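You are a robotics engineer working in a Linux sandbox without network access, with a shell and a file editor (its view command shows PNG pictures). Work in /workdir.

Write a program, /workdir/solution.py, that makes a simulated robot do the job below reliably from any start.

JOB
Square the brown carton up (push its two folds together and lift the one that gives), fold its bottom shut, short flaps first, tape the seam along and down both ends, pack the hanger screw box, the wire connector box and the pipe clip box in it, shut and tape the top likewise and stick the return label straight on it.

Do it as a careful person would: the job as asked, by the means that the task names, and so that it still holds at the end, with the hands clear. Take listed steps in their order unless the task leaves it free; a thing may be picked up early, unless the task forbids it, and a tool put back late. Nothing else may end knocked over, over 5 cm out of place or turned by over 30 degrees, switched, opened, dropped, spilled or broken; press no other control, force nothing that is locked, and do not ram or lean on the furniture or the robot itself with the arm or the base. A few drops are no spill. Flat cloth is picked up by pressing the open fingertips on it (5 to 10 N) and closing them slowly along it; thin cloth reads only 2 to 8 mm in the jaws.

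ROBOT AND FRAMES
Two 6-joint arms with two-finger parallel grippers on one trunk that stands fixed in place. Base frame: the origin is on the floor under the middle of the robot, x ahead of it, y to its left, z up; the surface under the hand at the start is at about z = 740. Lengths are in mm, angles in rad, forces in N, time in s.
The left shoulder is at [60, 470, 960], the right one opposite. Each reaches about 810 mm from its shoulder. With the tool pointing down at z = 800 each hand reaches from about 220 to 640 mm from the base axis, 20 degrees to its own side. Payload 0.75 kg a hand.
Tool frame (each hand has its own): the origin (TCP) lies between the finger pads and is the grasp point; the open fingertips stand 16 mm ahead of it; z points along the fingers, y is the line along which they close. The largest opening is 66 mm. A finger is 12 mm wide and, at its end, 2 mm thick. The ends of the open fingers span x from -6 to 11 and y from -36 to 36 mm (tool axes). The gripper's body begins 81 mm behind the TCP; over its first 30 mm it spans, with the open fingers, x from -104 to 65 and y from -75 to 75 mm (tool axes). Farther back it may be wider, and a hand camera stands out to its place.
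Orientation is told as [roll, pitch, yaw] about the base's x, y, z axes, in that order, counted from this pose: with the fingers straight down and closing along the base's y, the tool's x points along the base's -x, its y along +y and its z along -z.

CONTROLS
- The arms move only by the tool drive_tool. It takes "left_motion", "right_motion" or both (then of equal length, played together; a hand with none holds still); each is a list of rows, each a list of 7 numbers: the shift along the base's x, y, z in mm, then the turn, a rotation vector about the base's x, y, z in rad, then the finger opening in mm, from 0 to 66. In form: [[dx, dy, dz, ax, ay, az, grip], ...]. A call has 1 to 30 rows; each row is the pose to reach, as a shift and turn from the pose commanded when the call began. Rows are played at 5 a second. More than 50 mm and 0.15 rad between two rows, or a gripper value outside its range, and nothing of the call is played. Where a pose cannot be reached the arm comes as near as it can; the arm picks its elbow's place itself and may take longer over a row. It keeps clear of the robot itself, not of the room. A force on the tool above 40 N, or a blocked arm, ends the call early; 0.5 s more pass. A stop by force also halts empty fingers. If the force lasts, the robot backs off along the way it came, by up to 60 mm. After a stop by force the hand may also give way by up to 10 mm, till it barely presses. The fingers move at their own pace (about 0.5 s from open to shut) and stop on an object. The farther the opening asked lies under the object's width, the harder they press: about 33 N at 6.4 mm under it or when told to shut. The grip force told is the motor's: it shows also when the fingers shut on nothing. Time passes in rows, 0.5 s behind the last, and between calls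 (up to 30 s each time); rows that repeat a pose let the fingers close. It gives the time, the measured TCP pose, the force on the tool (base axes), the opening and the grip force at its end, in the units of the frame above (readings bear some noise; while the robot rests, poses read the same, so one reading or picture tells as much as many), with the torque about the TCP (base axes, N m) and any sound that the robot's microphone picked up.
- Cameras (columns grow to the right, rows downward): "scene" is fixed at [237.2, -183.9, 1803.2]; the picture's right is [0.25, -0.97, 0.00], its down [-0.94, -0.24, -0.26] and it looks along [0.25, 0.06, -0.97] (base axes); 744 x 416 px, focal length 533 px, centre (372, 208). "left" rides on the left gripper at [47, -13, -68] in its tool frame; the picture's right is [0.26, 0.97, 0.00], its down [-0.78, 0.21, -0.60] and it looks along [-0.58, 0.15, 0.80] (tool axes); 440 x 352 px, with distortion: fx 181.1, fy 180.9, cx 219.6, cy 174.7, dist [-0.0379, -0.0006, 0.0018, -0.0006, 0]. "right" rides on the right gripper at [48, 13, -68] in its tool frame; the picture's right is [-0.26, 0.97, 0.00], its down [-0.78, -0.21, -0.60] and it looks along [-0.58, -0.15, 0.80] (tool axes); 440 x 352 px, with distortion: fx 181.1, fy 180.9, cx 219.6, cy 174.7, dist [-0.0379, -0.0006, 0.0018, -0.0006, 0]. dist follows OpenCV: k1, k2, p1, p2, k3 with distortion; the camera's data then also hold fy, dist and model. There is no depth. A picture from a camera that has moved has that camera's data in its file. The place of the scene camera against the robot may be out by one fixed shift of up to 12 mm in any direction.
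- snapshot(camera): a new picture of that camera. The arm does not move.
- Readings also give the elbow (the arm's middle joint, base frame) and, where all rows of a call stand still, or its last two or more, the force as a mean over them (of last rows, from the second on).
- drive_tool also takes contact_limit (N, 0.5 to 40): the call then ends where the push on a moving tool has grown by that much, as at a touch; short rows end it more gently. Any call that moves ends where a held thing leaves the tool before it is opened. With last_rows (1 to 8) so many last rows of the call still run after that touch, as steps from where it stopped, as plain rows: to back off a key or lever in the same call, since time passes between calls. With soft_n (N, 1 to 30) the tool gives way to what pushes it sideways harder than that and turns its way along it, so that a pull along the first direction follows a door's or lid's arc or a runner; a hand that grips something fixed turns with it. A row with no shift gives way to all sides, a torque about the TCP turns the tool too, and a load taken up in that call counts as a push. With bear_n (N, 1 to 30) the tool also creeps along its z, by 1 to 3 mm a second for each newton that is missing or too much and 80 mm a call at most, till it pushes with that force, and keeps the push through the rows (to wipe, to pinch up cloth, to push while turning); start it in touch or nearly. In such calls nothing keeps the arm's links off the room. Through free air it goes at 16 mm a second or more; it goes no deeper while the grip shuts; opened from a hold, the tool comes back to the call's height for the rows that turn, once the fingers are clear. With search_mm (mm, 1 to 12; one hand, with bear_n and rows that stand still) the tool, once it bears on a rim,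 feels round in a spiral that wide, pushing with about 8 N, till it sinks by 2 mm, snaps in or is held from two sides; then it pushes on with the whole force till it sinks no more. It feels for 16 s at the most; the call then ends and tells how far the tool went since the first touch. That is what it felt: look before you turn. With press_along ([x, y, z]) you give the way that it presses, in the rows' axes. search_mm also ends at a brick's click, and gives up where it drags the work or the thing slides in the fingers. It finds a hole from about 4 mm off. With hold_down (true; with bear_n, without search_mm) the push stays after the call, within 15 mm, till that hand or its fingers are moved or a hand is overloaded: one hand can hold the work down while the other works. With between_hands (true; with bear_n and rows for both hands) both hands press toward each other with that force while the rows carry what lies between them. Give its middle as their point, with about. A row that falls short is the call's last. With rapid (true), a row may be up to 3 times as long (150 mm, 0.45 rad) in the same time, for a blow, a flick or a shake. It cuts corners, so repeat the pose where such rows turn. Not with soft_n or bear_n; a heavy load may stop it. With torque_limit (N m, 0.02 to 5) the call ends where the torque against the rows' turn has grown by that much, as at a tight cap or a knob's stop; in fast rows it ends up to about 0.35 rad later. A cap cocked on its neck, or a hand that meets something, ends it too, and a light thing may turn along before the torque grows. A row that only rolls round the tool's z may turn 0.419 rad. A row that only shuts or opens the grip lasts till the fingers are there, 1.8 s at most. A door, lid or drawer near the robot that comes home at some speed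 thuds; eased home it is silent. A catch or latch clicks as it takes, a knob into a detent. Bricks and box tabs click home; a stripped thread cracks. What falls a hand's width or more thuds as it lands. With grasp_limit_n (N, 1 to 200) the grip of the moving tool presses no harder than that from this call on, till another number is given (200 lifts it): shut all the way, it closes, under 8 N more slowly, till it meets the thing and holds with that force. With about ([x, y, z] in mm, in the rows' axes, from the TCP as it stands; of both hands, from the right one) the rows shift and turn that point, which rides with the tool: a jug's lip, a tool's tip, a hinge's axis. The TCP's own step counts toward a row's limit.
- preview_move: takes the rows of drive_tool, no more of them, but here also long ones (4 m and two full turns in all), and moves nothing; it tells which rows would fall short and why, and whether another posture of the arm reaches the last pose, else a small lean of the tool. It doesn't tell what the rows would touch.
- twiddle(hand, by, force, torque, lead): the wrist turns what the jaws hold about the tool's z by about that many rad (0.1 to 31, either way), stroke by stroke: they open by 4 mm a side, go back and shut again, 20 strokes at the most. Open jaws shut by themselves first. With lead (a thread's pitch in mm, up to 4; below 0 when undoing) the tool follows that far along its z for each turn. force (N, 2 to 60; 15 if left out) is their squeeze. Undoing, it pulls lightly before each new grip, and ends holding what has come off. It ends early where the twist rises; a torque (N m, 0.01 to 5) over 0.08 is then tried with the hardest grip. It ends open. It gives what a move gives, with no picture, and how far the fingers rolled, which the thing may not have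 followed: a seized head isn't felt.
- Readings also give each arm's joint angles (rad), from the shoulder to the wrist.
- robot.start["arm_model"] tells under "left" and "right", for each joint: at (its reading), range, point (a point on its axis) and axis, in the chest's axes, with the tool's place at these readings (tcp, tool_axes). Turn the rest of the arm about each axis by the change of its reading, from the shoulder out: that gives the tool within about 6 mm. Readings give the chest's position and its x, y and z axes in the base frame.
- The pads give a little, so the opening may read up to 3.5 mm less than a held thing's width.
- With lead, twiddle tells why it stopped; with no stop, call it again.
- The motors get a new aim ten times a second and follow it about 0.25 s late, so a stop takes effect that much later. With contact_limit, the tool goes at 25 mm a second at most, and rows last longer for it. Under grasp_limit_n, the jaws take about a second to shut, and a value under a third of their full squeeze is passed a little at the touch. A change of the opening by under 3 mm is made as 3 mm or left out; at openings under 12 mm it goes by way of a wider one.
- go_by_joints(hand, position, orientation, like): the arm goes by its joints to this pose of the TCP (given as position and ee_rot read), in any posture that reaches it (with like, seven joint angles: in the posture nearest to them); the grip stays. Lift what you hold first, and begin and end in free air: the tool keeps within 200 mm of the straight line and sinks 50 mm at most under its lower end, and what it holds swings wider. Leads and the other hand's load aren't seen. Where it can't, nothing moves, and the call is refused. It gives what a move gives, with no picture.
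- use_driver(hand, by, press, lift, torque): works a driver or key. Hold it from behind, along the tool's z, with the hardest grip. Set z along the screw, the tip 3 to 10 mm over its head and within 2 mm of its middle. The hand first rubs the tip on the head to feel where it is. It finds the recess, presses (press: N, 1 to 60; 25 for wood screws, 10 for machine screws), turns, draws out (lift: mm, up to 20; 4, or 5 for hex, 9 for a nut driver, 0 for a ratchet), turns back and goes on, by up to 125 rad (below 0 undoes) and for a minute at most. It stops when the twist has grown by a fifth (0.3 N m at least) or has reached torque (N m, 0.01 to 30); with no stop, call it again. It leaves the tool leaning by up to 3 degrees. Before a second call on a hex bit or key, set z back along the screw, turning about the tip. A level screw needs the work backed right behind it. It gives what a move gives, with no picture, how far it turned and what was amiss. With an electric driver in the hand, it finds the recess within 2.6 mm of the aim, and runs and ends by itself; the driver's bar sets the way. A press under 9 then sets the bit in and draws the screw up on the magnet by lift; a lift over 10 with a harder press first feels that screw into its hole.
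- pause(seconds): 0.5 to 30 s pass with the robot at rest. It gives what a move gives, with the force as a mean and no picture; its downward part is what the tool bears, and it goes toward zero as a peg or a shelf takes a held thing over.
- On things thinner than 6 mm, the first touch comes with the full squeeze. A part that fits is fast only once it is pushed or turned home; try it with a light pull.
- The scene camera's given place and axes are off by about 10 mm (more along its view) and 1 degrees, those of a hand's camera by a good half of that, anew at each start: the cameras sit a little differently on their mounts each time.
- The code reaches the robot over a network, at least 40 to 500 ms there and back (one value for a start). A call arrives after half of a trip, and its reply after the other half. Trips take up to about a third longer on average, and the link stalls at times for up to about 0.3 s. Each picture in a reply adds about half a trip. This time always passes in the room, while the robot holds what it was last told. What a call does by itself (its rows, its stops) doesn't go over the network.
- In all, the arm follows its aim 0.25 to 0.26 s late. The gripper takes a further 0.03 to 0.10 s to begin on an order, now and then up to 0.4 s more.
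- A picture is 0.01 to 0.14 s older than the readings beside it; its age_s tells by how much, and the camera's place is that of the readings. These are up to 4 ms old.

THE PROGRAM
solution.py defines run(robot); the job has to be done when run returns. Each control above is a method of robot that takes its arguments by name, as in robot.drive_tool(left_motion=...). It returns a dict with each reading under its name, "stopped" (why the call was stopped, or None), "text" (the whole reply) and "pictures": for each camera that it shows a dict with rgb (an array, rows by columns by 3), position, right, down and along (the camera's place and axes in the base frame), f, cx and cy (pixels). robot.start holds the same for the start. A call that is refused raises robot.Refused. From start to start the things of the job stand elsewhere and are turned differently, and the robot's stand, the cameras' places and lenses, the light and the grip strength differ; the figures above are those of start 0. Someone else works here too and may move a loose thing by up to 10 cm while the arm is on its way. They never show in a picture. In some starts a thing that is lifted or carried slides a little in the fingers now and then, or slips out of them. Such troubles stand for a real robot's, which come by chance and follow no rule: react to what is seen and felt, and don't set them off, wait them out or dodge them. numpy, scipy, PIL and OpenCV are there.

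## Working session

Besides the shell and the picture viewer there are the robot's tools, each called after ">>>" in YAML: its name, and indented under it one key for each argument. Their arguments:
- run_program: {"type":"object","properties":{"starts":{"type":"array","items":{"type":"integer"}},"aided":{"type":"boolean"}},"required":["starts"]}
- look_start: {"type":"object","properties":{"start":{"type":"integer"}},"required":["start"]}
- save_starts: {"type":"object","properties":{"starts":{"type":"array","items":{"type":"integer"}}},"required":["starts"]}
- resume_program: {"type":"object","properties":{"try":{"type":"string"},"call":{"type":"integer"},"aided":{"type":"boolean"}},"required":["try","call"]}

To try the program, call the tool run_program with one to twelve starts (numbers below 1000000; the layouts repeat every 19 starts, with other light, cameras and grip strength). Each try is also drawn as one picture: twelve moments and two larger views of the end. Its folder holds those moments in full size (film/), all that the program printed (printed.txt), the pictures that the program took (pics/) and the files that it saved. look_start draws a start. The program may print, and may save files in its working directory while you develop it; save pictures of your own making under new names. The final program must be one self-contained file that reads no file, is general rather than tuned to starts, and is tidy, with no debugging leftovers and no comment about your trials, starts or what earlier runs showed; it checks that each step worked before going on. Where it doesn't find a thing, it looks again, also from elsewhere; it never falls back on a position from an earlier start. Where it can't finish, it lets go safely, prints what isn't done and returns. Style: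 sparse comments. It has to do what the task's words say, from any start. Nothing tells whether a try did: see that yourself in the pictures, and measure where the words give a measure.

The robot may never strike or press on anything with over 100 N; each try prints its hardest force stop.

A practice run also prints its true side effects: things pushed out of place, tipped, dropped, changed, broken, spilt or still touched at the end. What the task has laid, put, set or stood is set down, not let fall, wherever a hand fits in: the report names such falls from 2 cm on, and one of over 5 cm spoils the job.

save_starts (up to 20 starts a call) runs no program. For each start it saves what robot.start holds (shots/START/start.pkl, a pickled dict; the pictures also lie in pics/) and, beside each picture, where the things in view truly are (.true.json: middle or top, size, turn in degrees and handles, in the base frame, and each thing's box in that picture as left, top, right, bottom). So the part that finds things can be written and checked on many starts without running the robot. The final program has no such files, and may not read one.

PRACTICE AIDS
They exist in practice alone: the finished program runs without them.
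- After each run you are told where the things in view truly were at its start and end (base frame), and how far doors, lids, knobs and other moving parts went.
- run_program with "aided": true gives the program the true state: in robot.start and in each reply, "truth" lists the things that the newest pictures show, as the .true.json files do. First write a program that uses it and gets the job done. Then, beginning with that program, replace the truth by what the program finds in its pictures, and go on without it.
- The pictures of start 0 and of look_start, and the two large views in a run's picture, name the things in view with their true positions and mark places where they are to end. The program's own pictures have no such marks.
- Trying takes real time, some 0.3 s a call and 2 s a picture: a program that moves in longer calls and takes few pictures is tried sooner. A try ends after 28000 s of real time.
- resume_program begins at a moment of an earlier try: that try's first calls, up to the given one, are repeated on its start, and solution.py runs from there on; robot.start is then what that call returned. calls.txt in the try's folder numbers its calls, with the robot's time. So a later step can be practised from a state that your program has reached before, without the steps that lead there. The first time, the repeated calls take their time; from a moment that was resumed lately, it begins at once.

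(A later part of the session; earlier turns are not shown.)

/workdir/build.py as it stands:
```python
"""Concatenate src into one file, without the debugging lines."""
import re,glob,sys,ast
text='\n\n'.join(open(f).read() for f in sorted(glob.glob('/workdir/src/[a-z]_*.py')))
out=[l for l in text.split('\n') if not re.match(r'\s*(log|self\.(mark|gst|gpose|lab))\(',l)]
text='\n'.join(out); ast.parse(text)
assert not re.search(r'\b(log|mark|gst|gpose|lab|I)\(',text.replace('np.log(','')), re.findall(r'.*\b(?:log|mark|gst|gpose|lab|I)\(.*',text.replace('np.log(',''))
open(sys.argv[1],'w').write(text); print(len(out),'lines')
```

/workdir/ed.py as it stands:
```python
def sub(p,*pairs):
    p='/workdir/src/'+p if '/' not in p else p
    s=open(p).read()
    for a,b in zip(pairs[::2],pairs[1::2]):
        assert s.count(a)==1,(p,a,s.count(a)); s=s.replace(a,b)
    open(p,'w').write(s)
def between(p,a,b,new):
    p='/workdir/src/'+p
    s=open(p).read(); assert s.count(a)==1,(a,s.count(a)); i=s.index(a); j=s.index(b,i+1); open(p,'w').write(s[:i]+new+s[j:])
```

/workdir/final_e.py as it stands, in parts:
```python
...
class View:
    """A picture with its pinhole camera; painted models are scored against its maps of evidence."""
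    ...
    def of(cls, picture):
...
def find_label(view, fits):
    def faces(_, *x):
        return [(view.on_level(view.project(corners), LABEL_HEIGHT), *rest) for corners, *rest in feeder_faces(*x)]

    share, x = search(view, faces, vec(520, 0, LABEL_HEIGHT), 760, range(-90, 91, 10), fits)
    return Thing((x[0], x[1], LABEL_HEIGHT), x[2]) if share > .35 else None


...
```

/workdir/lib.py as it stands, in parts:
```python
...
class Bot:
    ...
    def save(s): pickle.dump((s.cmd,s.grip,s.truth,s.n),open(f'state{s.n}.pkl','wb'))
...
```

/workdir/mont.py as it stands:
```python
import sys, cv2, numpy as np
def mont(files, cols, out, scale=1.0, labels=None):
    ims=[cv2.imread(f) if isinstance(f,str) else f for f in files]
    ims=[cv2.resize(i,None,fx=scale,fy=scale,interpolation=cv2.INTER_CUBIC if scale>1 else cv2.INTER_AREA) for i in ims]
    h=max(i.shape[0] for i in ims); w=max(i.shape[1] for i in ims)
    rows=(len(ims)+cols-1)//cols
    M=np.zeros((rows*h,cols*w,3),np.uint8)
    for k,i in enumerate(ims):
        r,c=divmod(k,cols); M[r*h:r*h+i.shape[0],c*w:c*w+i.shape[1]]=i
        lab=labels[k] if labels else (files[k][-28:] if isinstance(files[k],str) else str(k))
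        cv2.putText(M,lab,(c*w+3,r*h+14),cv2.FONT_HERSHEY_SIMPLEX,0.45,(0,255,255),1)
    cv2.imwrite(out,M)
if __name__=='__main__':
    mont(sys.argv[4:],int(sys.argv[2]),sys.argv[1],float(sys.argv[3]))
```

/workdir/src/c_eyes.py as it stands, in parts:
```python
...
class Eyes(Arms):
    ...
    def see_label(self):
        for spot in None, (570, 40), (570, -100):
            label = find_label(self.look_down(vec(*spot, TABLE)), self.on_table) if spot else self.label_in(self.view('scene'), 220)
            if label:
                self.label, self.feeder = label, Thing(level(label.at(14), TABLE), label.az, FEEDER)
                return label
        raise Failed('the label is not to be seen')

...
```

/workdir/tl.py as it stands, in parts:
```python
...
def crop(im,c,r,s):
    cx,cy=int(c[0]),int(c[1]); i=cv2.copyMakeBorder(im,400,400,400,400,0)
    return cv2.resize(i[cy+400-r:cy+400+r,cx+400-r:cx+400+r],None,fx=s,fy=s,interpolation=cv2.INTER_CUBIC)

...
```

```bash
cd /workdir && cat > /tmp/e1.py <<'E'
from ed import sub
sub('src/c_eyes.py',"""        for spot in None, (570, 40), (570, -100):
            label = find_label(""","""        spots = [(570, 40), (570, -100)]
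        for spot in spots + [None] if self.hiders and not self.label else [None] + spots:
            label = find_label(""")
E
PYTHONPATH=.:$PYTHONPATH python3 /tmp/e1.py && python3 build.py final_e.py && python3 -c "import final_e" && cp final_e.py solution.py; cat > /tmp/lb.py <<'E'
import glob,json,numpy as np
from PIL import Image
import final_e as F
def load(p):
    d=json.load(open(p[:-4]+'.json')); d['rgb']=np.array(Image.open(p).convert('RGB'))
    return F.View.of(d)
ok=lambda p:(p[...,0]>229)&(p[...,0]<F.FAR_LIMIT)&(p[...,1]<368)
for run in '160_start1042','160_start1034','160_start21':
    for p in sorted(glob.glob('runs/%s/pics/0[3-9][0-9]_*.png'%run))[:22]:
        v=load(p)
        if 'scene' in p or not(v.eye[0]>330 and v.eye[2]>1050 and abs(v.eye[1])<200): continue
        l=F.find_label(v,ok); print(run,p[-13:],np.round(v.eye),l and (np.round(l.c),round(l.az)))
E
timeout 25 env PYTHONPATH=.:$PYTHONPATH python3 /tmp/lb.py; grep -c "log(" solution.py; diff final_d.py solution.py
```

```text
2448 lines
160_start1042 /046_left.png [ 378.   28. 1089.] (array([528., -22., 815.]), -3)
160_start1042 066_right.png [ 352. -126. 1097.] None
160_start21 062_right.png [ 349. -113. 1103.] None
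160_start21 /066_left.png [ 356.   94. 1098.] (array([589.,  64., 815.]), -42)
3
993,994c993,994
< def find_edges(scene, close):
<     """The table's near edge (x) and left edge (y); the hand's picture fills in where the other ends or is hidden."""
---
> def find_edges(scene, *close):
>     """The table's near edge (x) and left edge (y); the hands' pictures fill in where the first ends or is hidden."""
1004c1004
<     wood = wood_in(scene) | cv2.erode(wood_in(close), disc(4))
---
>     wood = np.max([wood_in(scene)] + [cv2.erode(wood_in(view), disc(4)) for view in close], 0)
1089c1089,1090
<         self.edges = self.edges or find_edges(scene, self.look_down(vec(400, 220, TABLE)))
---
>         spots = [(400, 220)] + [(300, 90), (300, -130)] * bool(self.hiders)
>         self.edges = self.edges or find_edges(scene, *(self.look_down(vec(*spot, TABLE)) for spot in spots))
1124c1125,1126
<         for spot in None, (570, 40), (570, -100):
---
>         spots = [(570, 40), (570, -100)]
>         for spot in spots + [None] if self.hiders and not self.label else [None] + spots:
1212,1213c1214,1215
<         scene, k = self.view('scene'), self.carton
<         fit, x = fit_standing(scene, self.empty, k.c[2], vec(*k.c[:2], k.az, 0, *self.flaps.values()), free)
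---
>         scene, k, shear = self.view('scene'), self.carton, self.skew / 2 * (abs(self.skew) > 8)
>         fit, x = fit_standing(scene, self.empty, k.c[2], vec(*k.c[:2], k.az, shear, *self.flaps.values()), free)
1765c1767
<         """Look at the standing carton and slide it back if it has left its place."""
---
>         """Look at the standing carton and slide it back if it has left its place or is out of square."""
1774a1777,1779
>         for _ in range(2):
>             if abs(self.skew) > 4.5 and k.c[2] == ON_FLAPS and min(self.flaps[h] for h in HANDS) < 60:
>                 k = self.slide(place)
1801c1806,1818
<         self.track({h: [at(h, a) for a in stations] for h in HANDS}, step=6)
---
>         lead, stood = None, self.carton
>         # Pushed from both ends, the open carton may shear instead; that is caught while it can still be set square.
>         while not packed and self.attempt < 6 and stations[0] < 60:
>             a = stations.pop(0)
>             lead = self.track({h: [at(h, a)] for h in HANDS}, lead, step=6)
>             if a > 10:
>                 self.flaps.update(left=a, right=a)
>                 turn = self.glance().az - stood.az
>                 if max(abs(turn), abs(self.skew)) > 12:
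>                     self.go({h: [at(h, 0), first[h]] for h in HANDS}, step=8)
>                     self.flaps.update(left=0, right=0)
>                     raise Failed('the carton gives way under its short flaps')
>         self.track({h: [at(h, a) for a in stations] for h in HANDS}, lead, step=6)
```

>>> run_program:
  starts: [1046,1047,1048,1049,1050,1051]
  aided: false

```text
start 1046: the program ran to its end; ended at 1743 s after 824 calls; force stops 0; side effects: none; picture: runs/162_start1046/film.png
truly, at the start (base frame, mm): hanger screw box middle [340.0, 88.0, 760.0], turned 122.0 degrees; brown carton inside top [413.0, -145.0, 828.0], turned -105.0 degrees; wire connector box middle [513.0, 234.0, 760.0], turned -6.0 degrees; pipe clip box middle [499.0, 110.0, 758.0], turned -128.0 degrees; return label middle [615.0, 89.0, 815.0], turned -76.0 degrees; brown carton left bottom flap middle [378.0, -99.0, 749.0], turned to 0.0 degrees (shut 90.0, open 0.0); brown carton front bottom flap middle [365.0, -132.0, 742.0], turned to 0.0 degrees (shut 90.0, open 0.0); brown carton left wall middle [465.0, -122.0, 749.0], turned to 2.0 degrees (shut 90.0, open 0.0); brown carton back bottom flap middle [322.0, -296.0, 752.0], turned to 0.0 degrees (shut 90.0, open 0.0); brown carton back wall middle [413.0, -320.0, 752.0], turned to 178.0 degrees (shut 90.0, open 0.0); brown carton left top flap middle [552.0, -145.0, 749.0], turned to 0.0 degrees (shut 90.0, open 0.0); brown carton front top flap middle [547.0, -180.0, 742.0], turned to 0.0 degrees (shut 90.0, open 0.0); brown carton back top flap middle [504.0, -344.0, 752.0], turned to 0.0 degrees (shut 90.0, open 0.0); label feeder middle [640.0, 95.0, 777.0], turned -76.0 degrees
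truly, at the end (base frame, mm): brown carton middle [504.0, -215.0, 792.0], turned -98.0 degrees; return label middle [378.0, -198.0, 845.0], turned 172.0 degrees; brown carton right top flap middle [405.0, -284.0, 839.0], turned to 89.9 degrees (shut 90.0, open 0.0); brown carton right wall middle [401.0, -327.0, 792.0], turned to 87.8 degrees (shut 90.0, open 0.0); red tape gun middle [551.0, -563.0, 769.0], turned 0.0 degrees
truly, parts that move: brown carton left bottom flap turns from 90 (shut) to 0 (open) degrees: 0 at the start, -0.1 to 162.9 on the way, 89.7 at the end; brown carton front bottom flap turns from 90 (shut) to 0 (open) degrees: 0 at the start, 0 to 90.4 on the way, 90 at the end; brown carton left wall turns from 90 (shut) to 0 (open) degrees: 2 at the start, 2 to 135 on the way, 87.8 at the end; brown carton back bottom flap turns from 90 (shut) to 0 (open) degrees: 0 at the start, 0 to 90.5 on the way, 90 at the end; brown carton back wall turns from 90 (shut) to 0 (open) degrees: 178 at the start, 45 to 178 on the way, 92.2 at the end; brown carton left top flap turns from 90 (shut) to 0 (open) degrees: 0 at the start, -2.1 to 130.2 on the way, 89.9 at the end; brown carton front top flap turns from 90 (shut) to 0 (open) degrees: 0 at the start, -44.8 to 90.3 on the way, 90.1 at the end; brown carton back top flap turns from 90 (shut) to 0 (open) degrees: 0 at the start, -1.8 to 90.3 on the way, 90.2 at the end
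Trouble: an arm was stopped on its way.
The carton is packed, taped and labelled.

start 1047: the program ran to its end; ended at 1395 s after 811 calls; force stops 1, the hardest at 40 N; side effects: none; picture: runs/162_start1047/film.png
truly, at the start (base frame, mm): brown carton middle [447.0, -212.0, 742.0], turned -95.0 degrees; hanger screw box middle [294.0, -19.0, 760.0], turned 108.0 degrees; brown carton inside top [402.0, -208.0, 828.0], turned -95.0 degrees; wire connector box middle [452.0, 189.0, 760.0], turned 29.0 degrees; pipe clip box middle [400.0, 37.0, 758.0], turned -53.0 degrees; return label middle [582.0, 50.0, 815.0], turned -126.0 degrees; brown carton back wall middle [432.0, -381.0, 752.0], turned to 178.0 degrees (shut 90.0, open 0.0); brown carton back bottom flap middle [339.0, -373.0, 752.0], turned to 0.0 degrees (shut 90.0, open 0.0); brown carton back top flap middle [526.0, -389.0, 752.0], turned to 0.0 degrees (shut 90.0, open 0.0); brown carton left wall middle [450.0, -177.0, 749.0], turned to 2.0 degrees (shut 90.0, open 0.0); brown carton front bottom flap middle [353.0, -204.0, 742.0], turned to 0.0 degrees (shut 90.0, open 0.0); brown carton left bottom flap middle [360.0, -169.0, 749.0], turned to 0.0 degrees (shut 90.0, open 0.0); brown carton front top flap middle [540.0, -220.0, 742.0], turned to 0.0 degrees (shut 90.0, open 0.0); brown carton left top flap middle [539.0, -184.0, 749.0], turned to 0.0 degrees (shut 90.0, open 0.0); label feeder middle [603.0, 35.0, 777.0], turned -126.0 degrees; red tape gun middle [515.0, -616.0, 769.0], turned 20.0 degrees
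truly, at the end (base frame, mm): brown carton middle [452.0, -49.0, 792.0], turned -80.0 degrees; return label middle [322.0, -58.0, 845.0], turned -170.0 degrees; red tape gun middle [507.0, -619.0, 769.0], turned 21.0 degrees
truly, parts that move: brown carton back wall turns from 90 (shut) to 0 (open) degrees: 178 at the start, 45 to 178 on the way, 89.8 at the end; brown carton back bottom flap turns from 90 (shut) to 0 (open) degrees: 0 at the start, -2.8 to 90.8 on the way, 90 at the end; brown carton back top flap turns from 90 (shut) to 0 (open) degrees: 0 at the start, -1.9 to 90.7 on the way, 90.3 at the end; brown carton left wall turns from 90 (shut) to 0 (open) degrees: 2 at the start, 2 to 135 on the way, 90.2 at the end; brown carton front bottom flap turns from 90 (shut) to 0 (open) degrees: 0 at the start, -2.5 to 90.7 on the way, 90 at the end; brown carton left bottom flap turns from 90 (shut) to 0 (open) degrees: 0 at the start, -0.1 to 162.7 on the way, 89.7 at the end; brown carton front top flap turns from 90 (shut) to 0 (open) degrees: 0 at the start, -42.2 to 90.3 on the way, 90.2 at the end; brown carton left top flap turns from 90 (shut) to 0 (open) degrees: 0 at the start, -0.1 to 162.5 on the way, 96.2 at the end
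Trouble: a short flap stands up.
The carton is packed, taped and labelled.

start 1048: the program ran to its end; ended at 1416 s after 803 calls; force stops 0; side effects: none; picture: runs/162_start1048/film.png
truly, at the start (base frame, mm): hanger screw box middle [370.0, 111.0, 760.0], turned -33.0 degrees; brown carton inside top [516.0, -328.0, 828.0], turned -84.0 degrees; wire connector box middle [438.0, -18.0, 760.0], turned 97.0 degrees; pipe clip box middle [412.0, -131.0, 758.0], turned -9.0 degrees; return label middle [615.0, -61.0, 815.0], turned -94.0 degrees; brown carton left bottom flap middle [467.0, -297.0, 749.0], turned to 0.0 degrees (shut 90.0, open 0.0); brown carton front bottom flap middle [467.0, -333.0, 742.0], turned to 0.0 degrees (shut 90.0, open 0.0); brown carton back bottom flap middle [484.0, -502.0, 752.0], turned to 0.0 degrees (shut 90.0, open 0.0); brown carton left wall middle [557.0, -288.0, 749.0], turned to 2.0 degrees (shut 90.0, open 0.0); brown carton back wall middle [578.0, -492.0, 752.0], turned to 178.0 degrees (shut 90.0, open 0.0); label feeder middle [641.0, -63.0, 777.0], turned -94.0 degrees; brown carton left top flap middle [646.0, -279.0, 749.0], turned to 0.0 degrees (shut 90.0, open 0.0); brown carton front top flap middle [654.0, -314.0, 742.0], turned to 0.0 degrees (shut 90.0, open 0.0); brown carton back top flap middle [671.0, -483.0, 752.0], turned to 0.0 degrees (shut 90.0, open 0.0)
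truly, at the end (base frame, mm): brown carton middle [556.0, 180.0, 792.0], turned -85.0 degrees; brown carton inside top [470.0, 173.0, 748.0], turned -85.0 degrees; return label middle [431.0, 165.0, 845.0], turned 5.0 degrees; brown carton left top flap middle [465.0, 248.0, 839.0], turned to 89.9 degrees (shut 90.0, open 0.0); brown carton left wall middle [460.0, 291.0, 792.0], turned to 87.7 degrees (shut 90.0, open 0.0); brown carton back top flap middle [427.0, 163.0, 843.0], turned to 90.2 degrees (shut 90.0, open 0.0); brown carton back wall middle [384.0, 159.0, 792.0], turned to 92.3 degrees (shut 90.0, open 0.0); brown carton front top flap middle [513.0, 176.0, 843.0], turned to 90.1 degrees (shut 90.0, open 0.0)
truly, parts that move: brown carton left bottom flap turns from 90 (shut) to 0 (open) degrees: 0 at the start, -0.1 to 163 on the way, 89.7 at the end; brown carton front bottom flap turns from 90 (shut) to 0 (open) degrees: 0 at the start, 0 to 90.5 on the way, 90 at the end; brown carton back bottom flap turns from 90 (shut) to 0 (open) degrees: 0 at the start, 0 to 90.7 on the way, 90 at the end; brown carton left wall turns from 90 (shut) to 0 (open) degrees: 2 at the start, 2 to 131 on the way, 87.7 at the end; brown carton back wall turns from 90 (shut) to 0 (open) degrees: 178 at the start, 49 to 178 on the way, 92.3 at the end; brown carton left top flap turns from 90 (shut) to 0 (open) degrees: 0 at the start, -5 to 130.1 on the way, 89.9 at the end; brown carton front top flap turns from 90 (shut) to 0 (open) degrees: 0 at the start, -22.8 to 90.3 on the way, 90.1 at the end; brown carton back top flap turns from 90 (shut) to 0 (open) degrees: 0 at the start, -3.5 to 90.3 on the way, 90.2 at the end
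The carton is packed, taped and labelled.

start 1049: the program ran to its end; ended at 1551 s after 919 calls; force stops 0; side effects: none; picture: runs/162_start1049/film.png
truly, at the start (base frame, mm): hanger screw box middle [348.0, 64.0, 760.0], turned 90.0 degrees; brown carton inside top [408.0, -372.0, 828.0], turned -93.0 degrees; wire connector box middle [610.0, -177.0, 760.0], turned 15.0 degrees; pipe clip box middle [464.0, -52.0, 758.0], turned -113.0 degrees; return label middle [587.0, -34.0, 815.0], turned -81.0 degrees; brown carton left bottom flap middle [364.0, -335.0, 749.0], turned to 0.0 degrees (shut 90.0, open 0.0); brown carton front bottom flap middle [358.0, -369.0, 742.0], turned to 0.0 degrees (shut 90.0, open 0.0); brown carton back bottom flap middle [348.0, -539.0, 752.0], turned to 0.0 degrees (shut 90.0, open 0.0); brown carton left wall middle [454.0, -340.0, 749.0], turned to 2.0 degrees (shut 90.0, open 0.0); brown carton back wall middle [442.0, -545.0, 752.0], turned to 178.0 degrees (shut 90.0, open 0.0); brown carton left top flap middle [544.0, -345.0, 749.0], turned to 0.0 degrees (shut 90.0, open 0.0); brown carton front top flap middle [546.0, -381.0, 742.0], turned to 0.0 degrees (shut 90.0, open 0.0); brown carton back top flap middle [536.0, -550.0, 752.0], turned to 0.0 degrees (shut 90.0, open 0.0)
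truly, at the end (base frame, mm): brown carton middle [506.0, 175.0, 792.0], turned -85.0 degrees; brown carton inside top [419.0, 168.0, 748.0], turned -85.0 degrees; return label middle [379.0, 161.0, 845.0], turned 6.0 degrees; brown carton left top flap middle [412.0, 247.0, 835.0], turned to 96.1 degrees (shut 90.0, open 0.0); brown carton left wall middle [408.0, 289.0, 792.0], turned to 90.1 degrees (shut 90.0, open 0.0); brown carton back top flap middle [375.0, 164.0, 843.0], turned to 90.2 degrees (shut 90.0, open 0.0); brown carton front top flap middle [463.0, 171.0, 843.0], turned to 90.1 degrees (shut 90.0, open 0.0); brown carton back wall middle [332.0, 161.0, 792.0], turned to 89.9 degrees (shut 90.0, open 0.0)
truly, parts that move: brown carton left bottom flap turns from 90 (shut) to 0 (open) degrees: 0 at the start, -0.1 to 163 on the way, 89.9 at the end; brown carton front bottom flap turns from 90 (shut) to 0 (open) degrees: 0 at the start, -2 to 90.5 on the way, 90 at the end; brown carton back bottom flap turns from 90 (shut) to 0 (open) degrees: 0 at the start, -2 to 90.5 on the way, 90 at the end; brown carton left wall turns from 90 (shut) to 0 (open) degrees: 2 at the start, 2 to 135 on the way, 90.1 at the end; brown carton back wall turns from 90 (shut) to 0 (open) degrees: 178 at the start, 45 to 178 on the way, 89.9 at the end; brown carton left top flap turns from 90 (shut) to 0 (open) degrees: 0 at the start, -0.2 to 163 on the way, 96.1 at the end; brown carton front top flap turns from 90 (shut) to 0 (open) degrees: 0 at the start, -41.2 to 90.3 on the way, 90.1 at the end; brown carton back top flap turns from 90 (shut) to 0 (open) degrees: 0 at the start, -0.9 to 90.7 on the way, 90.2 at the end
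Trouble: the tape gun slipped from the fingers.
The carton is packed, taped and labelled.

start 1050: the program ran to its end; ended at 1339 s after 804 calls; force stops 3, the hardest at 43 N; side effects: none; picture: runs/162_start1050/film.png
truly, at the start (base frame, mm): brown carton middle [520.0, -165.0, 742.0], turned -90.0 degrees; hanger screw box middle [398.0, 162.0, 760.0], turned 84.0 degrees; brown carton inside top [475.0, -165.0, 828.0], turned -90.0 degrees; wire connector box middle [503.0, 227.0, 760.0], turned -74.0 degrees; pipe clip box middle [512.0, 92.0, 758.0], turned 139.0 degrees; return label middle [620.0, 80.0, 815.0], turned -90.0 degrees; label feeder middle [646.0, 80.0, 777.0], turned -90.0 degrees; brown carton left bottom flap middle [430.0, -130.0, 749.0], turned to 0.0 degrees (shut 90.0, open 0.0); brown carton front bottom flap middle [426.0, -165.0, 742.0], turned to 0.0 degrees (shut 90.0, open 0.0); brown carton left wall middle [520.0, -130.0, 749.0], turned to 2.0 degrees (shut 90.0, open 0.0); brown carton back bottom flap middle [426.0, -335.0, 752.0], turned to 0.0 degrees (shut 90.0, open 0.0); brown carton left top flap middle [610.0, -130.0, 749.0], turned to 0.0 degrees (shut 90.0, open 0.0)
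truly, at the end (base frame, mm): brown carton middle [517.0, -134.0, 792.0], turned -89.0 degrees; return label middle [389.0, -139.0, 845.0], turned 179.0 degrees; red tape gun middle [545.0, -599.0, 769.0], turned 10.0 degrees
truly, parts that move: brown carton left bottom flap turns from 90 (shut) to 0 (open) degrees: 0 at the start, -0.1 to 163.2 on the way, 89.7 at the end; brown carton front bottom flap turns from 90 (shut) to 0 (open) degrees: 0 at the start, -2.5 to 90.5 on the way, 90 at the end; brown carton left wall turns from 90 (shut) to 0 (open) degrees: 2 at the start, 2 to 135 on the way, 91 at the end; brown carton back bottom flap turns from 90 (shut) to 0 (open) degrees: 0 at the start, -2.9 to 90.5 on the way, 90 at the end; brown carton left top flap turns from 90 (shut) to 0 (open) degrees: 0 at the start, -0.1 to 163.2 on the way, 96.3 at the end; brown carton right bottom flap turns from 90 (shut) to 0 (open) degrees: -0 at the start, -0 to 163 on the way, 89.7 at the end; brown carton right wall turns from 90 (shut) to 0 (open) degrees: 2 at the start, 2 to 135 on the way, 91 at the end; brown carton back wall turns from 90 (shut) to 0 (open) degrees: 178 at the start, 45 to 178 on the way, 89 at the end
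Trouble: a short flap stands up.
Trouble: a short flap stands up.
The carton is packed, taped and labelled.

start 1051: the program ran to its end; ended at 481 s after 284 calls; force stops 1, the hardest at 40 N; side effects: none; picture: runs/162_start1051/film.png
truly, at the start (base frame, mm): brown carton middle [380.0, -304.0, 742.0], turned -82.0 degrees; hanger screw box middle [245.0, -114.0, 760.0], turned 113.0 degrees; brown carton inside top [336.0, -309.0, 828.0], turned -82.0 degrees; wire connector box middle [346.0, -65.0, 760.0], turned -73.0 degrees; pipe clip box middle [414.0, 110.0, 758.0], turned -59.0 degrees; return label middle [526.0, -130.0, 815.0], turned -62.0 degrees; brown carton left bottom flap middle [287.0, -281.0, 749.0], turned to 0.0 degrees (shut 90.0, open 0.0); brown carton left wall middle [376.0, -269.0, 749.0], turned to 2.0 degrees (shut 90.0, open 0.0); label feeder middle [548.0, -118.0, 777.0], turned -62.0 degrees; brown carton front bottom flap middle [287.0, -316.0, 742.0], turned to 0.0 degrees (shut 90.0, open 0.0); brown carton left top flap middle [465.0, -257.0, 749.0], turned to 0.0 degrees (shut 90.0, open 0.0); brown carton back bottom flap middle [310.0, -484.0, 752.0], turned to 0.0 degrees (shut 90.0, open 0.0); brown carton back wall middle [403.0, -472.0, 752.0], turned to 178.0 degrees (shut 90.0, open 0.0); brown carton front top flap middle [473.0, -291.0, 742.0], turned to 0.0 degrees (shut 90.0, open 0.0); brown carton back top flap middle [496.0, -460.0, 752.0], turned to 0.0 degrees (shut 90.0, open 0.0)
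truly, at the end (base frame, mm): hanger screw box middle [608.0, 264.0, 760.0], turned -179.0 degrees; wire connector box middle [272.0, 257.0, 760.0], turned 3.0 degrees; pipe clip box middle [502.0, 261.0, 758.0], turned 1.0 degrees; return label middle [526.0, -131.0, 815.0], turned -62.0 degrees; red tape gun middle [439.0, -766.0, 769.0], turned 16.0 degrees
truly, parts that move: brown carton left bottom flap turns from 90 (shut) to 0 (open) degrees: 0 at the start, -0.1 to 23.1 on the way, 8.7 at the end; brown carton left wall turns from 90 (shut) to 0 (open) degrees: 2 at the start, 2 to 135 on the way, 86.3 at the end; brown carton front bottom flap turns from 90 (shut) to 0 (open) degrees: 0 at the start, 0 to 1.2 on the way, 1.2 at the end; brown carton left top flap turns from 90 (shut) to 0 (open) degrees: 0 at the start, -0.1 to 1 on the way, 0.7 at the end; brown carton back bottom flap turns from 90 (shut) to 0 (open) degrees: 0 at the start, -1.3 to 0.1 on the way, -0.6 at the end; brown carton back wall turns from 90 (shut) to 0 (open) degrees: 178 at the start, 45 to 178 on the way, 93.7 at the end; brown carton front top flap turns from 90 (shut) to 0 (open) degrees: 0 at the start, 0 to 5.7 on the way, 5 at the end; brown carton back top flap turns from 90 (shut) to 0 (open) degrees: 0 at the start, 0 to 0.2 on the way, 0.2 at the end
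Trouble: the wire connector box could not be picked up.
Trouble: an arm was stopped on its way.
Trouble: the carton is not where it stood.
Trouble: the carton is not where it stood.
Trouble: the carton is not where it stood.
Trouble: the carton is not where it stood.
Trouble: the carton is not where it stood.
Trouble: the carton is not where it stood.
Trouble: the carton is not where it stood.
Trouble: the carton is not where it stood.
Trouble: the carton is not where it stood.
Trouble: the carton is not where it stood.
Trouble: the carton is not where it stood.
Trouble: the carton is not where it stood.
Not done: square the carton up; shut and tape its bottom; turn it over; open its top; pack the wire connector box; pack the pipe clip box; pack the hanger screw box; shut and tape its top; stick the label on.
```

```bash
cd /workdir; for s in 1046 1047 1048 1049 1050 1051; do d=runs/162_start$s; echo $s $(stat -c %y $d/solution.py | cut -c12-19) $(ls -tr $d/pics/*.png | head -1 | xargs stat -c %y | cut -c12-19) $(ls -t $d/pics/*.png | head -1 | xargs stat -c %y | cut -c12-19) $(stat -c %y $d/film.png | cut -c12-19); done; nproc; ls runs/162_start1051/pics | grep scene.png | tr '\n' ' '; timeout 40 python3 ends.py 162; cp v/a.png v/ends162.png
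```

```text
1046 06:22:44 00:00:00 00:00:00 00:00:00
1047 06:23:11 00:00:00 00:00:00 00:00:00
1048 06:22:44 00:00:00 00:00:00 00:00:00
1049 06:22:44 00:00:00 00:00:00 00:00:00
1050 06:23:11 00:00:00 00:00:00 00:00:00
1051 06:22:44 00:00:00 00:00:00 00:00:00
2
000_scene.png 002_scene.png 024_scene.png 028_scene.png 029_scene.png 090_scene.png 101_scene.png 102_scene.png 103_scene.png 125_scene.png 169_scene.png 170_scene.png 171_scene.png 191_scene.png 193_scene.png 197_scene.png 199_scene.png 203_scene.png 206_scene.png 241_scene.png 258_scene.png 263_scene.png 268_scene.png 273_scene.png 278_scene.png 283_scene.png 288_scene.png 293_scene.png 298_scene.png 303_scene.png 308_scene.png 313_scene.png 
```

View /workdir/runs/162_start1051/film.png

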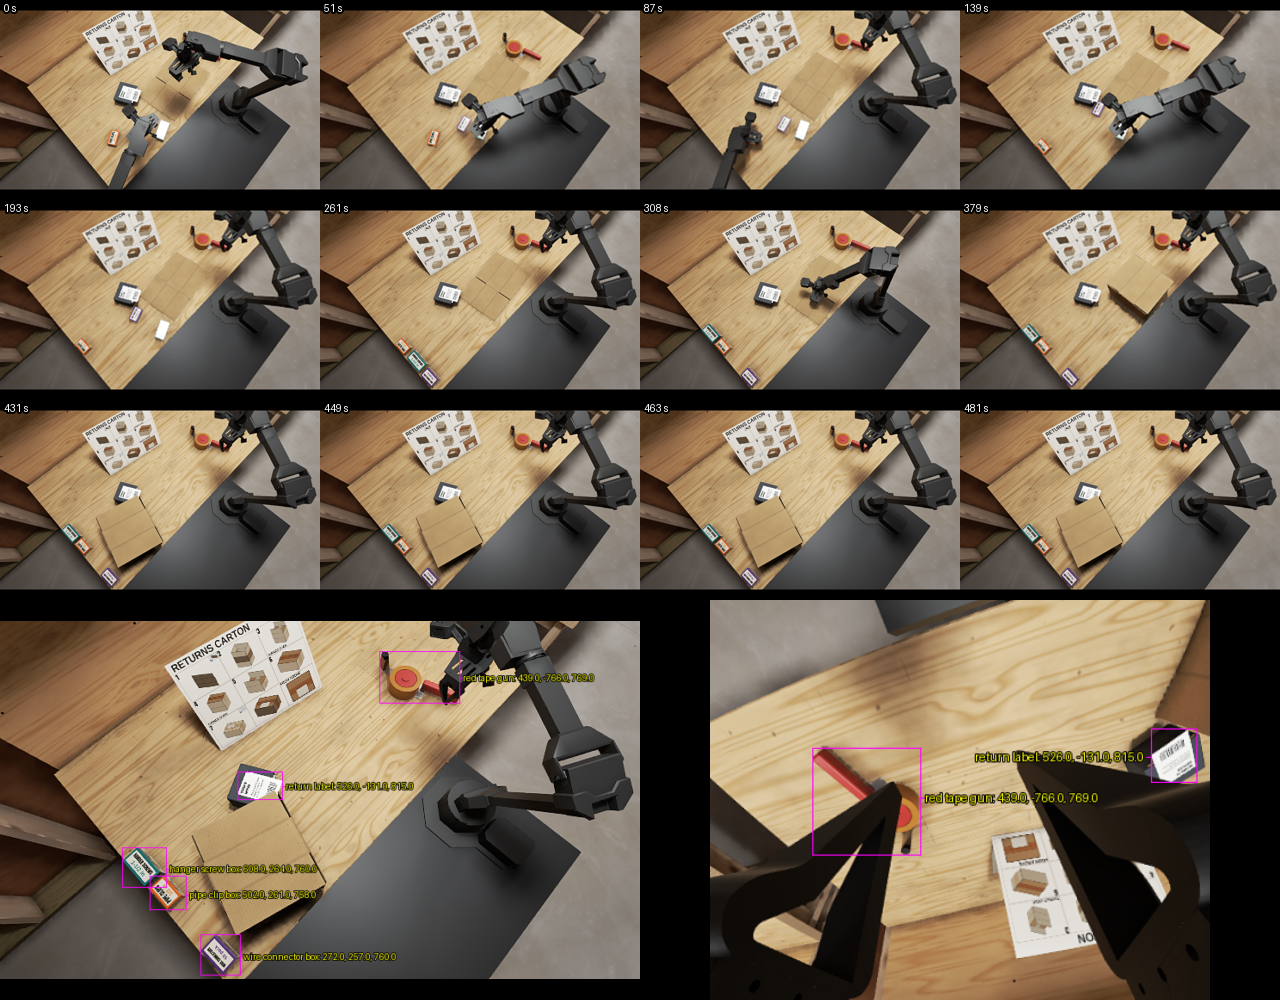

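View /workdir/v/ends162.png

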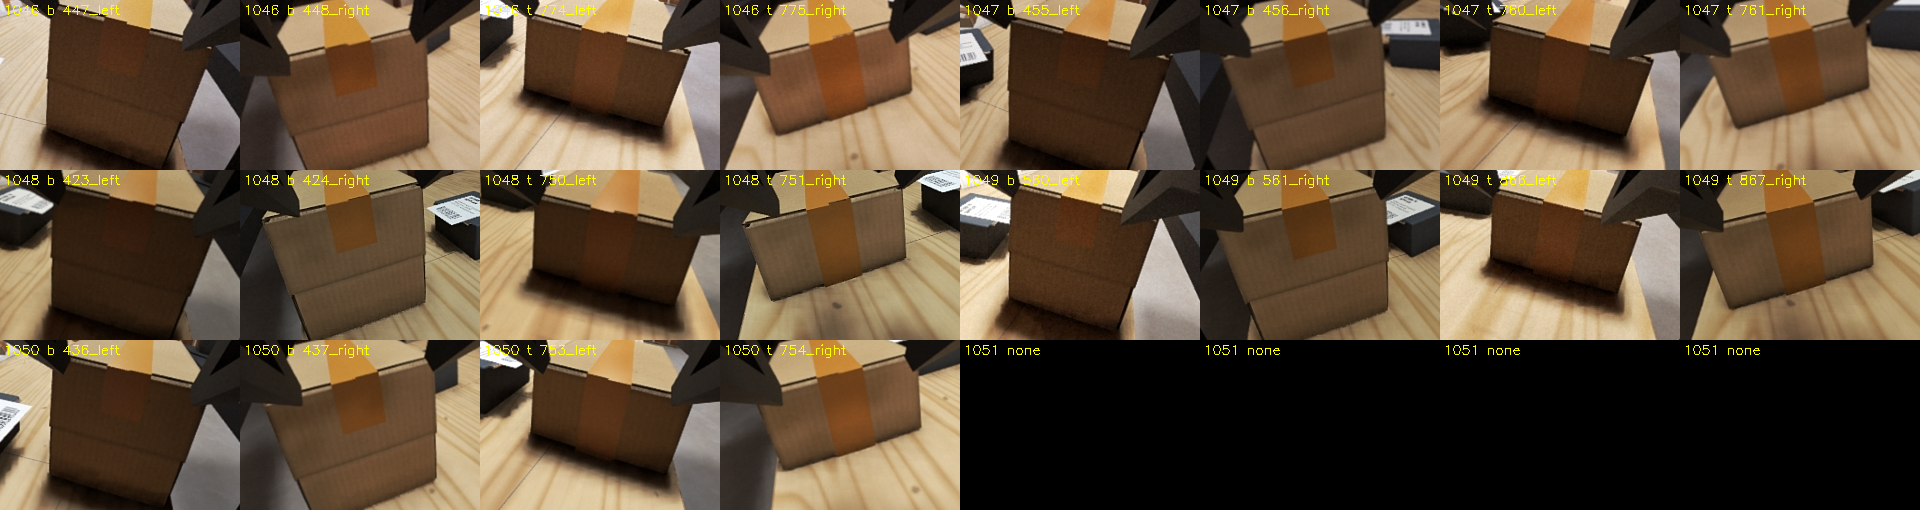

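>>> run_program:
  starts: [1052]
  aided: false

```text
start 1052: the program ran to its end; ended at 1371 s after 809 calls; force stops 0; side effects: none; picture: runs/163_start1052/film.png
truly, at the start (base frame, mm): brown carton middle [490.0, -387.0, 742.0], turned -72.0 degrees; hanger screw box middle [321.0, -33.0, 760.0], turned 163.0 degrees; brown carton inside top [448.0, -401.0, 828.0], turned -72.0 degrees; wire connector box middle [477.0, 54.0, 760.0], turned 143.0 degrees; pipe clip box middle [315.0, -216.0, 758.0], turned 151.0 degrees; return label middle [558.0, -148.0, 815.0], turned -107.0 degrees; brown carton left bottom flap middle [394.0, -382.0, 749.0], turned to 0.0 degrees (shut 90.0, open 0.0); brown carton front bottom flap middle [401.0, -416.0, 742.0], turned to 0.0 degrees (shut 90.0, open 0.0); brown carton left wall middle [479.0, -353.0, 749.0], turned to 2.0 degrees (shut 90.0, open 0.0); label feeder middle [583.0, -156.0, 777.0], turned -107.0 degrees; brown carton back bottom flap middle [455.0, -578.0, 752.0], turned to 0.0 degrees (shut 90.0, open 0.0); brown carton back wall middle [544.0, -548.0, 752.0], turned to 178.0 degrees (shut 90.0, open 0.0); brown carton left top flap middle [564.0, -325.0, 749.0], turned to 0.0 degrees (shut 90.0, open 0.0); brown carton front top flap middle [579.0, -357.0, 742.0], turned to 0.0 degrees (shut 90.0, open 0.0); brown carton back top flap middle [633.0, -518.0, 752.0], turned to 0.0 degrees (shut 90.0, open 0.0)
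truly, at the end (base frame, mm): brown carton middle [533.0, 108.0, 792.0], turned -100.0 degrees; brown carton inside top [448.0, 123.0, 748.0], turned -100.0 degrees; return label middle [405.0, 129.0, 845.0], turned -10.0 degrees; brown carton left top flap middle [462.0, 198.0, 835.0], turned to 95.7 degrees (shut 90.0, open 0.0); brown carton left wall middle [468.0, 241.0, 792.0], turned to 88.2 degrees (shut 90.0, open 0.0); brown carton back top flap middle [404.0, 126.0, 843.0], turned to 90.2 degrees (shut 90.0, open 0.0)
truly, parts that move: brown carton left bottom flap turns from 90 (shut) to 0 (open) degrees: 0 at the start, -0.2 to 162.6 on the way, 89.7 at the end; brown carton front bottom flap turns from 90 (shut) to 0 (open) degrees: 0 at the start, 0 to 90.4 on the way, 90 at the end; brown carton left wall turns from 90 (shut) to 0 (open) degrees: 2 at the start, 2 to 135 on the way, 88.2 at the end; brown carton back bottom flap turns from 90 (shut) to 0 (open) degrees: 0 at the start, 0 to 90.4 on the way, 90 at the end; brown carton back wall turns from 90 (shut) to 0 (open) degrees: 178 at the start, 45 to 178 on the way, 91.8 at the end; brown carton left top flap turns from 90 (shut) to 0 (open) degrees: 0 at the start, -0.2 to 162 on the way, 95.7 at the end; brown carton front top flap turns from 90 (shut) to 0 (open) degrees: 0 at the start, -46.3 to 90.3 on the way, 90.2 at the end; brown carton back top flap turns from 90 (shut) to 0 (open) degrees: 0 at the start, -1.9 to 90.5 on the way, 90.2 at the end
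The carton is packed, taped and labelled.
```

```bash
cd /workdir; cmp solution.py final_e.py && cmp solution.py runs/163_start1052/solution.py && echo same; grep -nE "open\(|pickle|import dev|__import__|[^.]log\(" solution.py | head; python3 ends.py 163; cp v/a.png v/e163.png; python3 ends.py 160; cp v/a.png v/e160.png; python3 - <<'E'
from PIL import Image
a,b=Image.open('v/e163.png'),Image.open('v/e160.png')
b=b.crop((0,b.height-340,b.width,b.height))
fs=[Image.open(f'runs/{r}/film.png') for r in ('162_start1046','162_start1047','162_start1048','162_start1049','162_start1050','163_start1052')]
o=Image.new('RGB',(1920,170+340+800)); o.paste(a,(0,0)); o.paste(b,(0,170))
for i,f in enumerate(fs): o.paste(f.crop((0,600,640,1000)),(640*(i%3),510+400*(i//3)))
o.save('v/last.png')
E
```

```text
same
```

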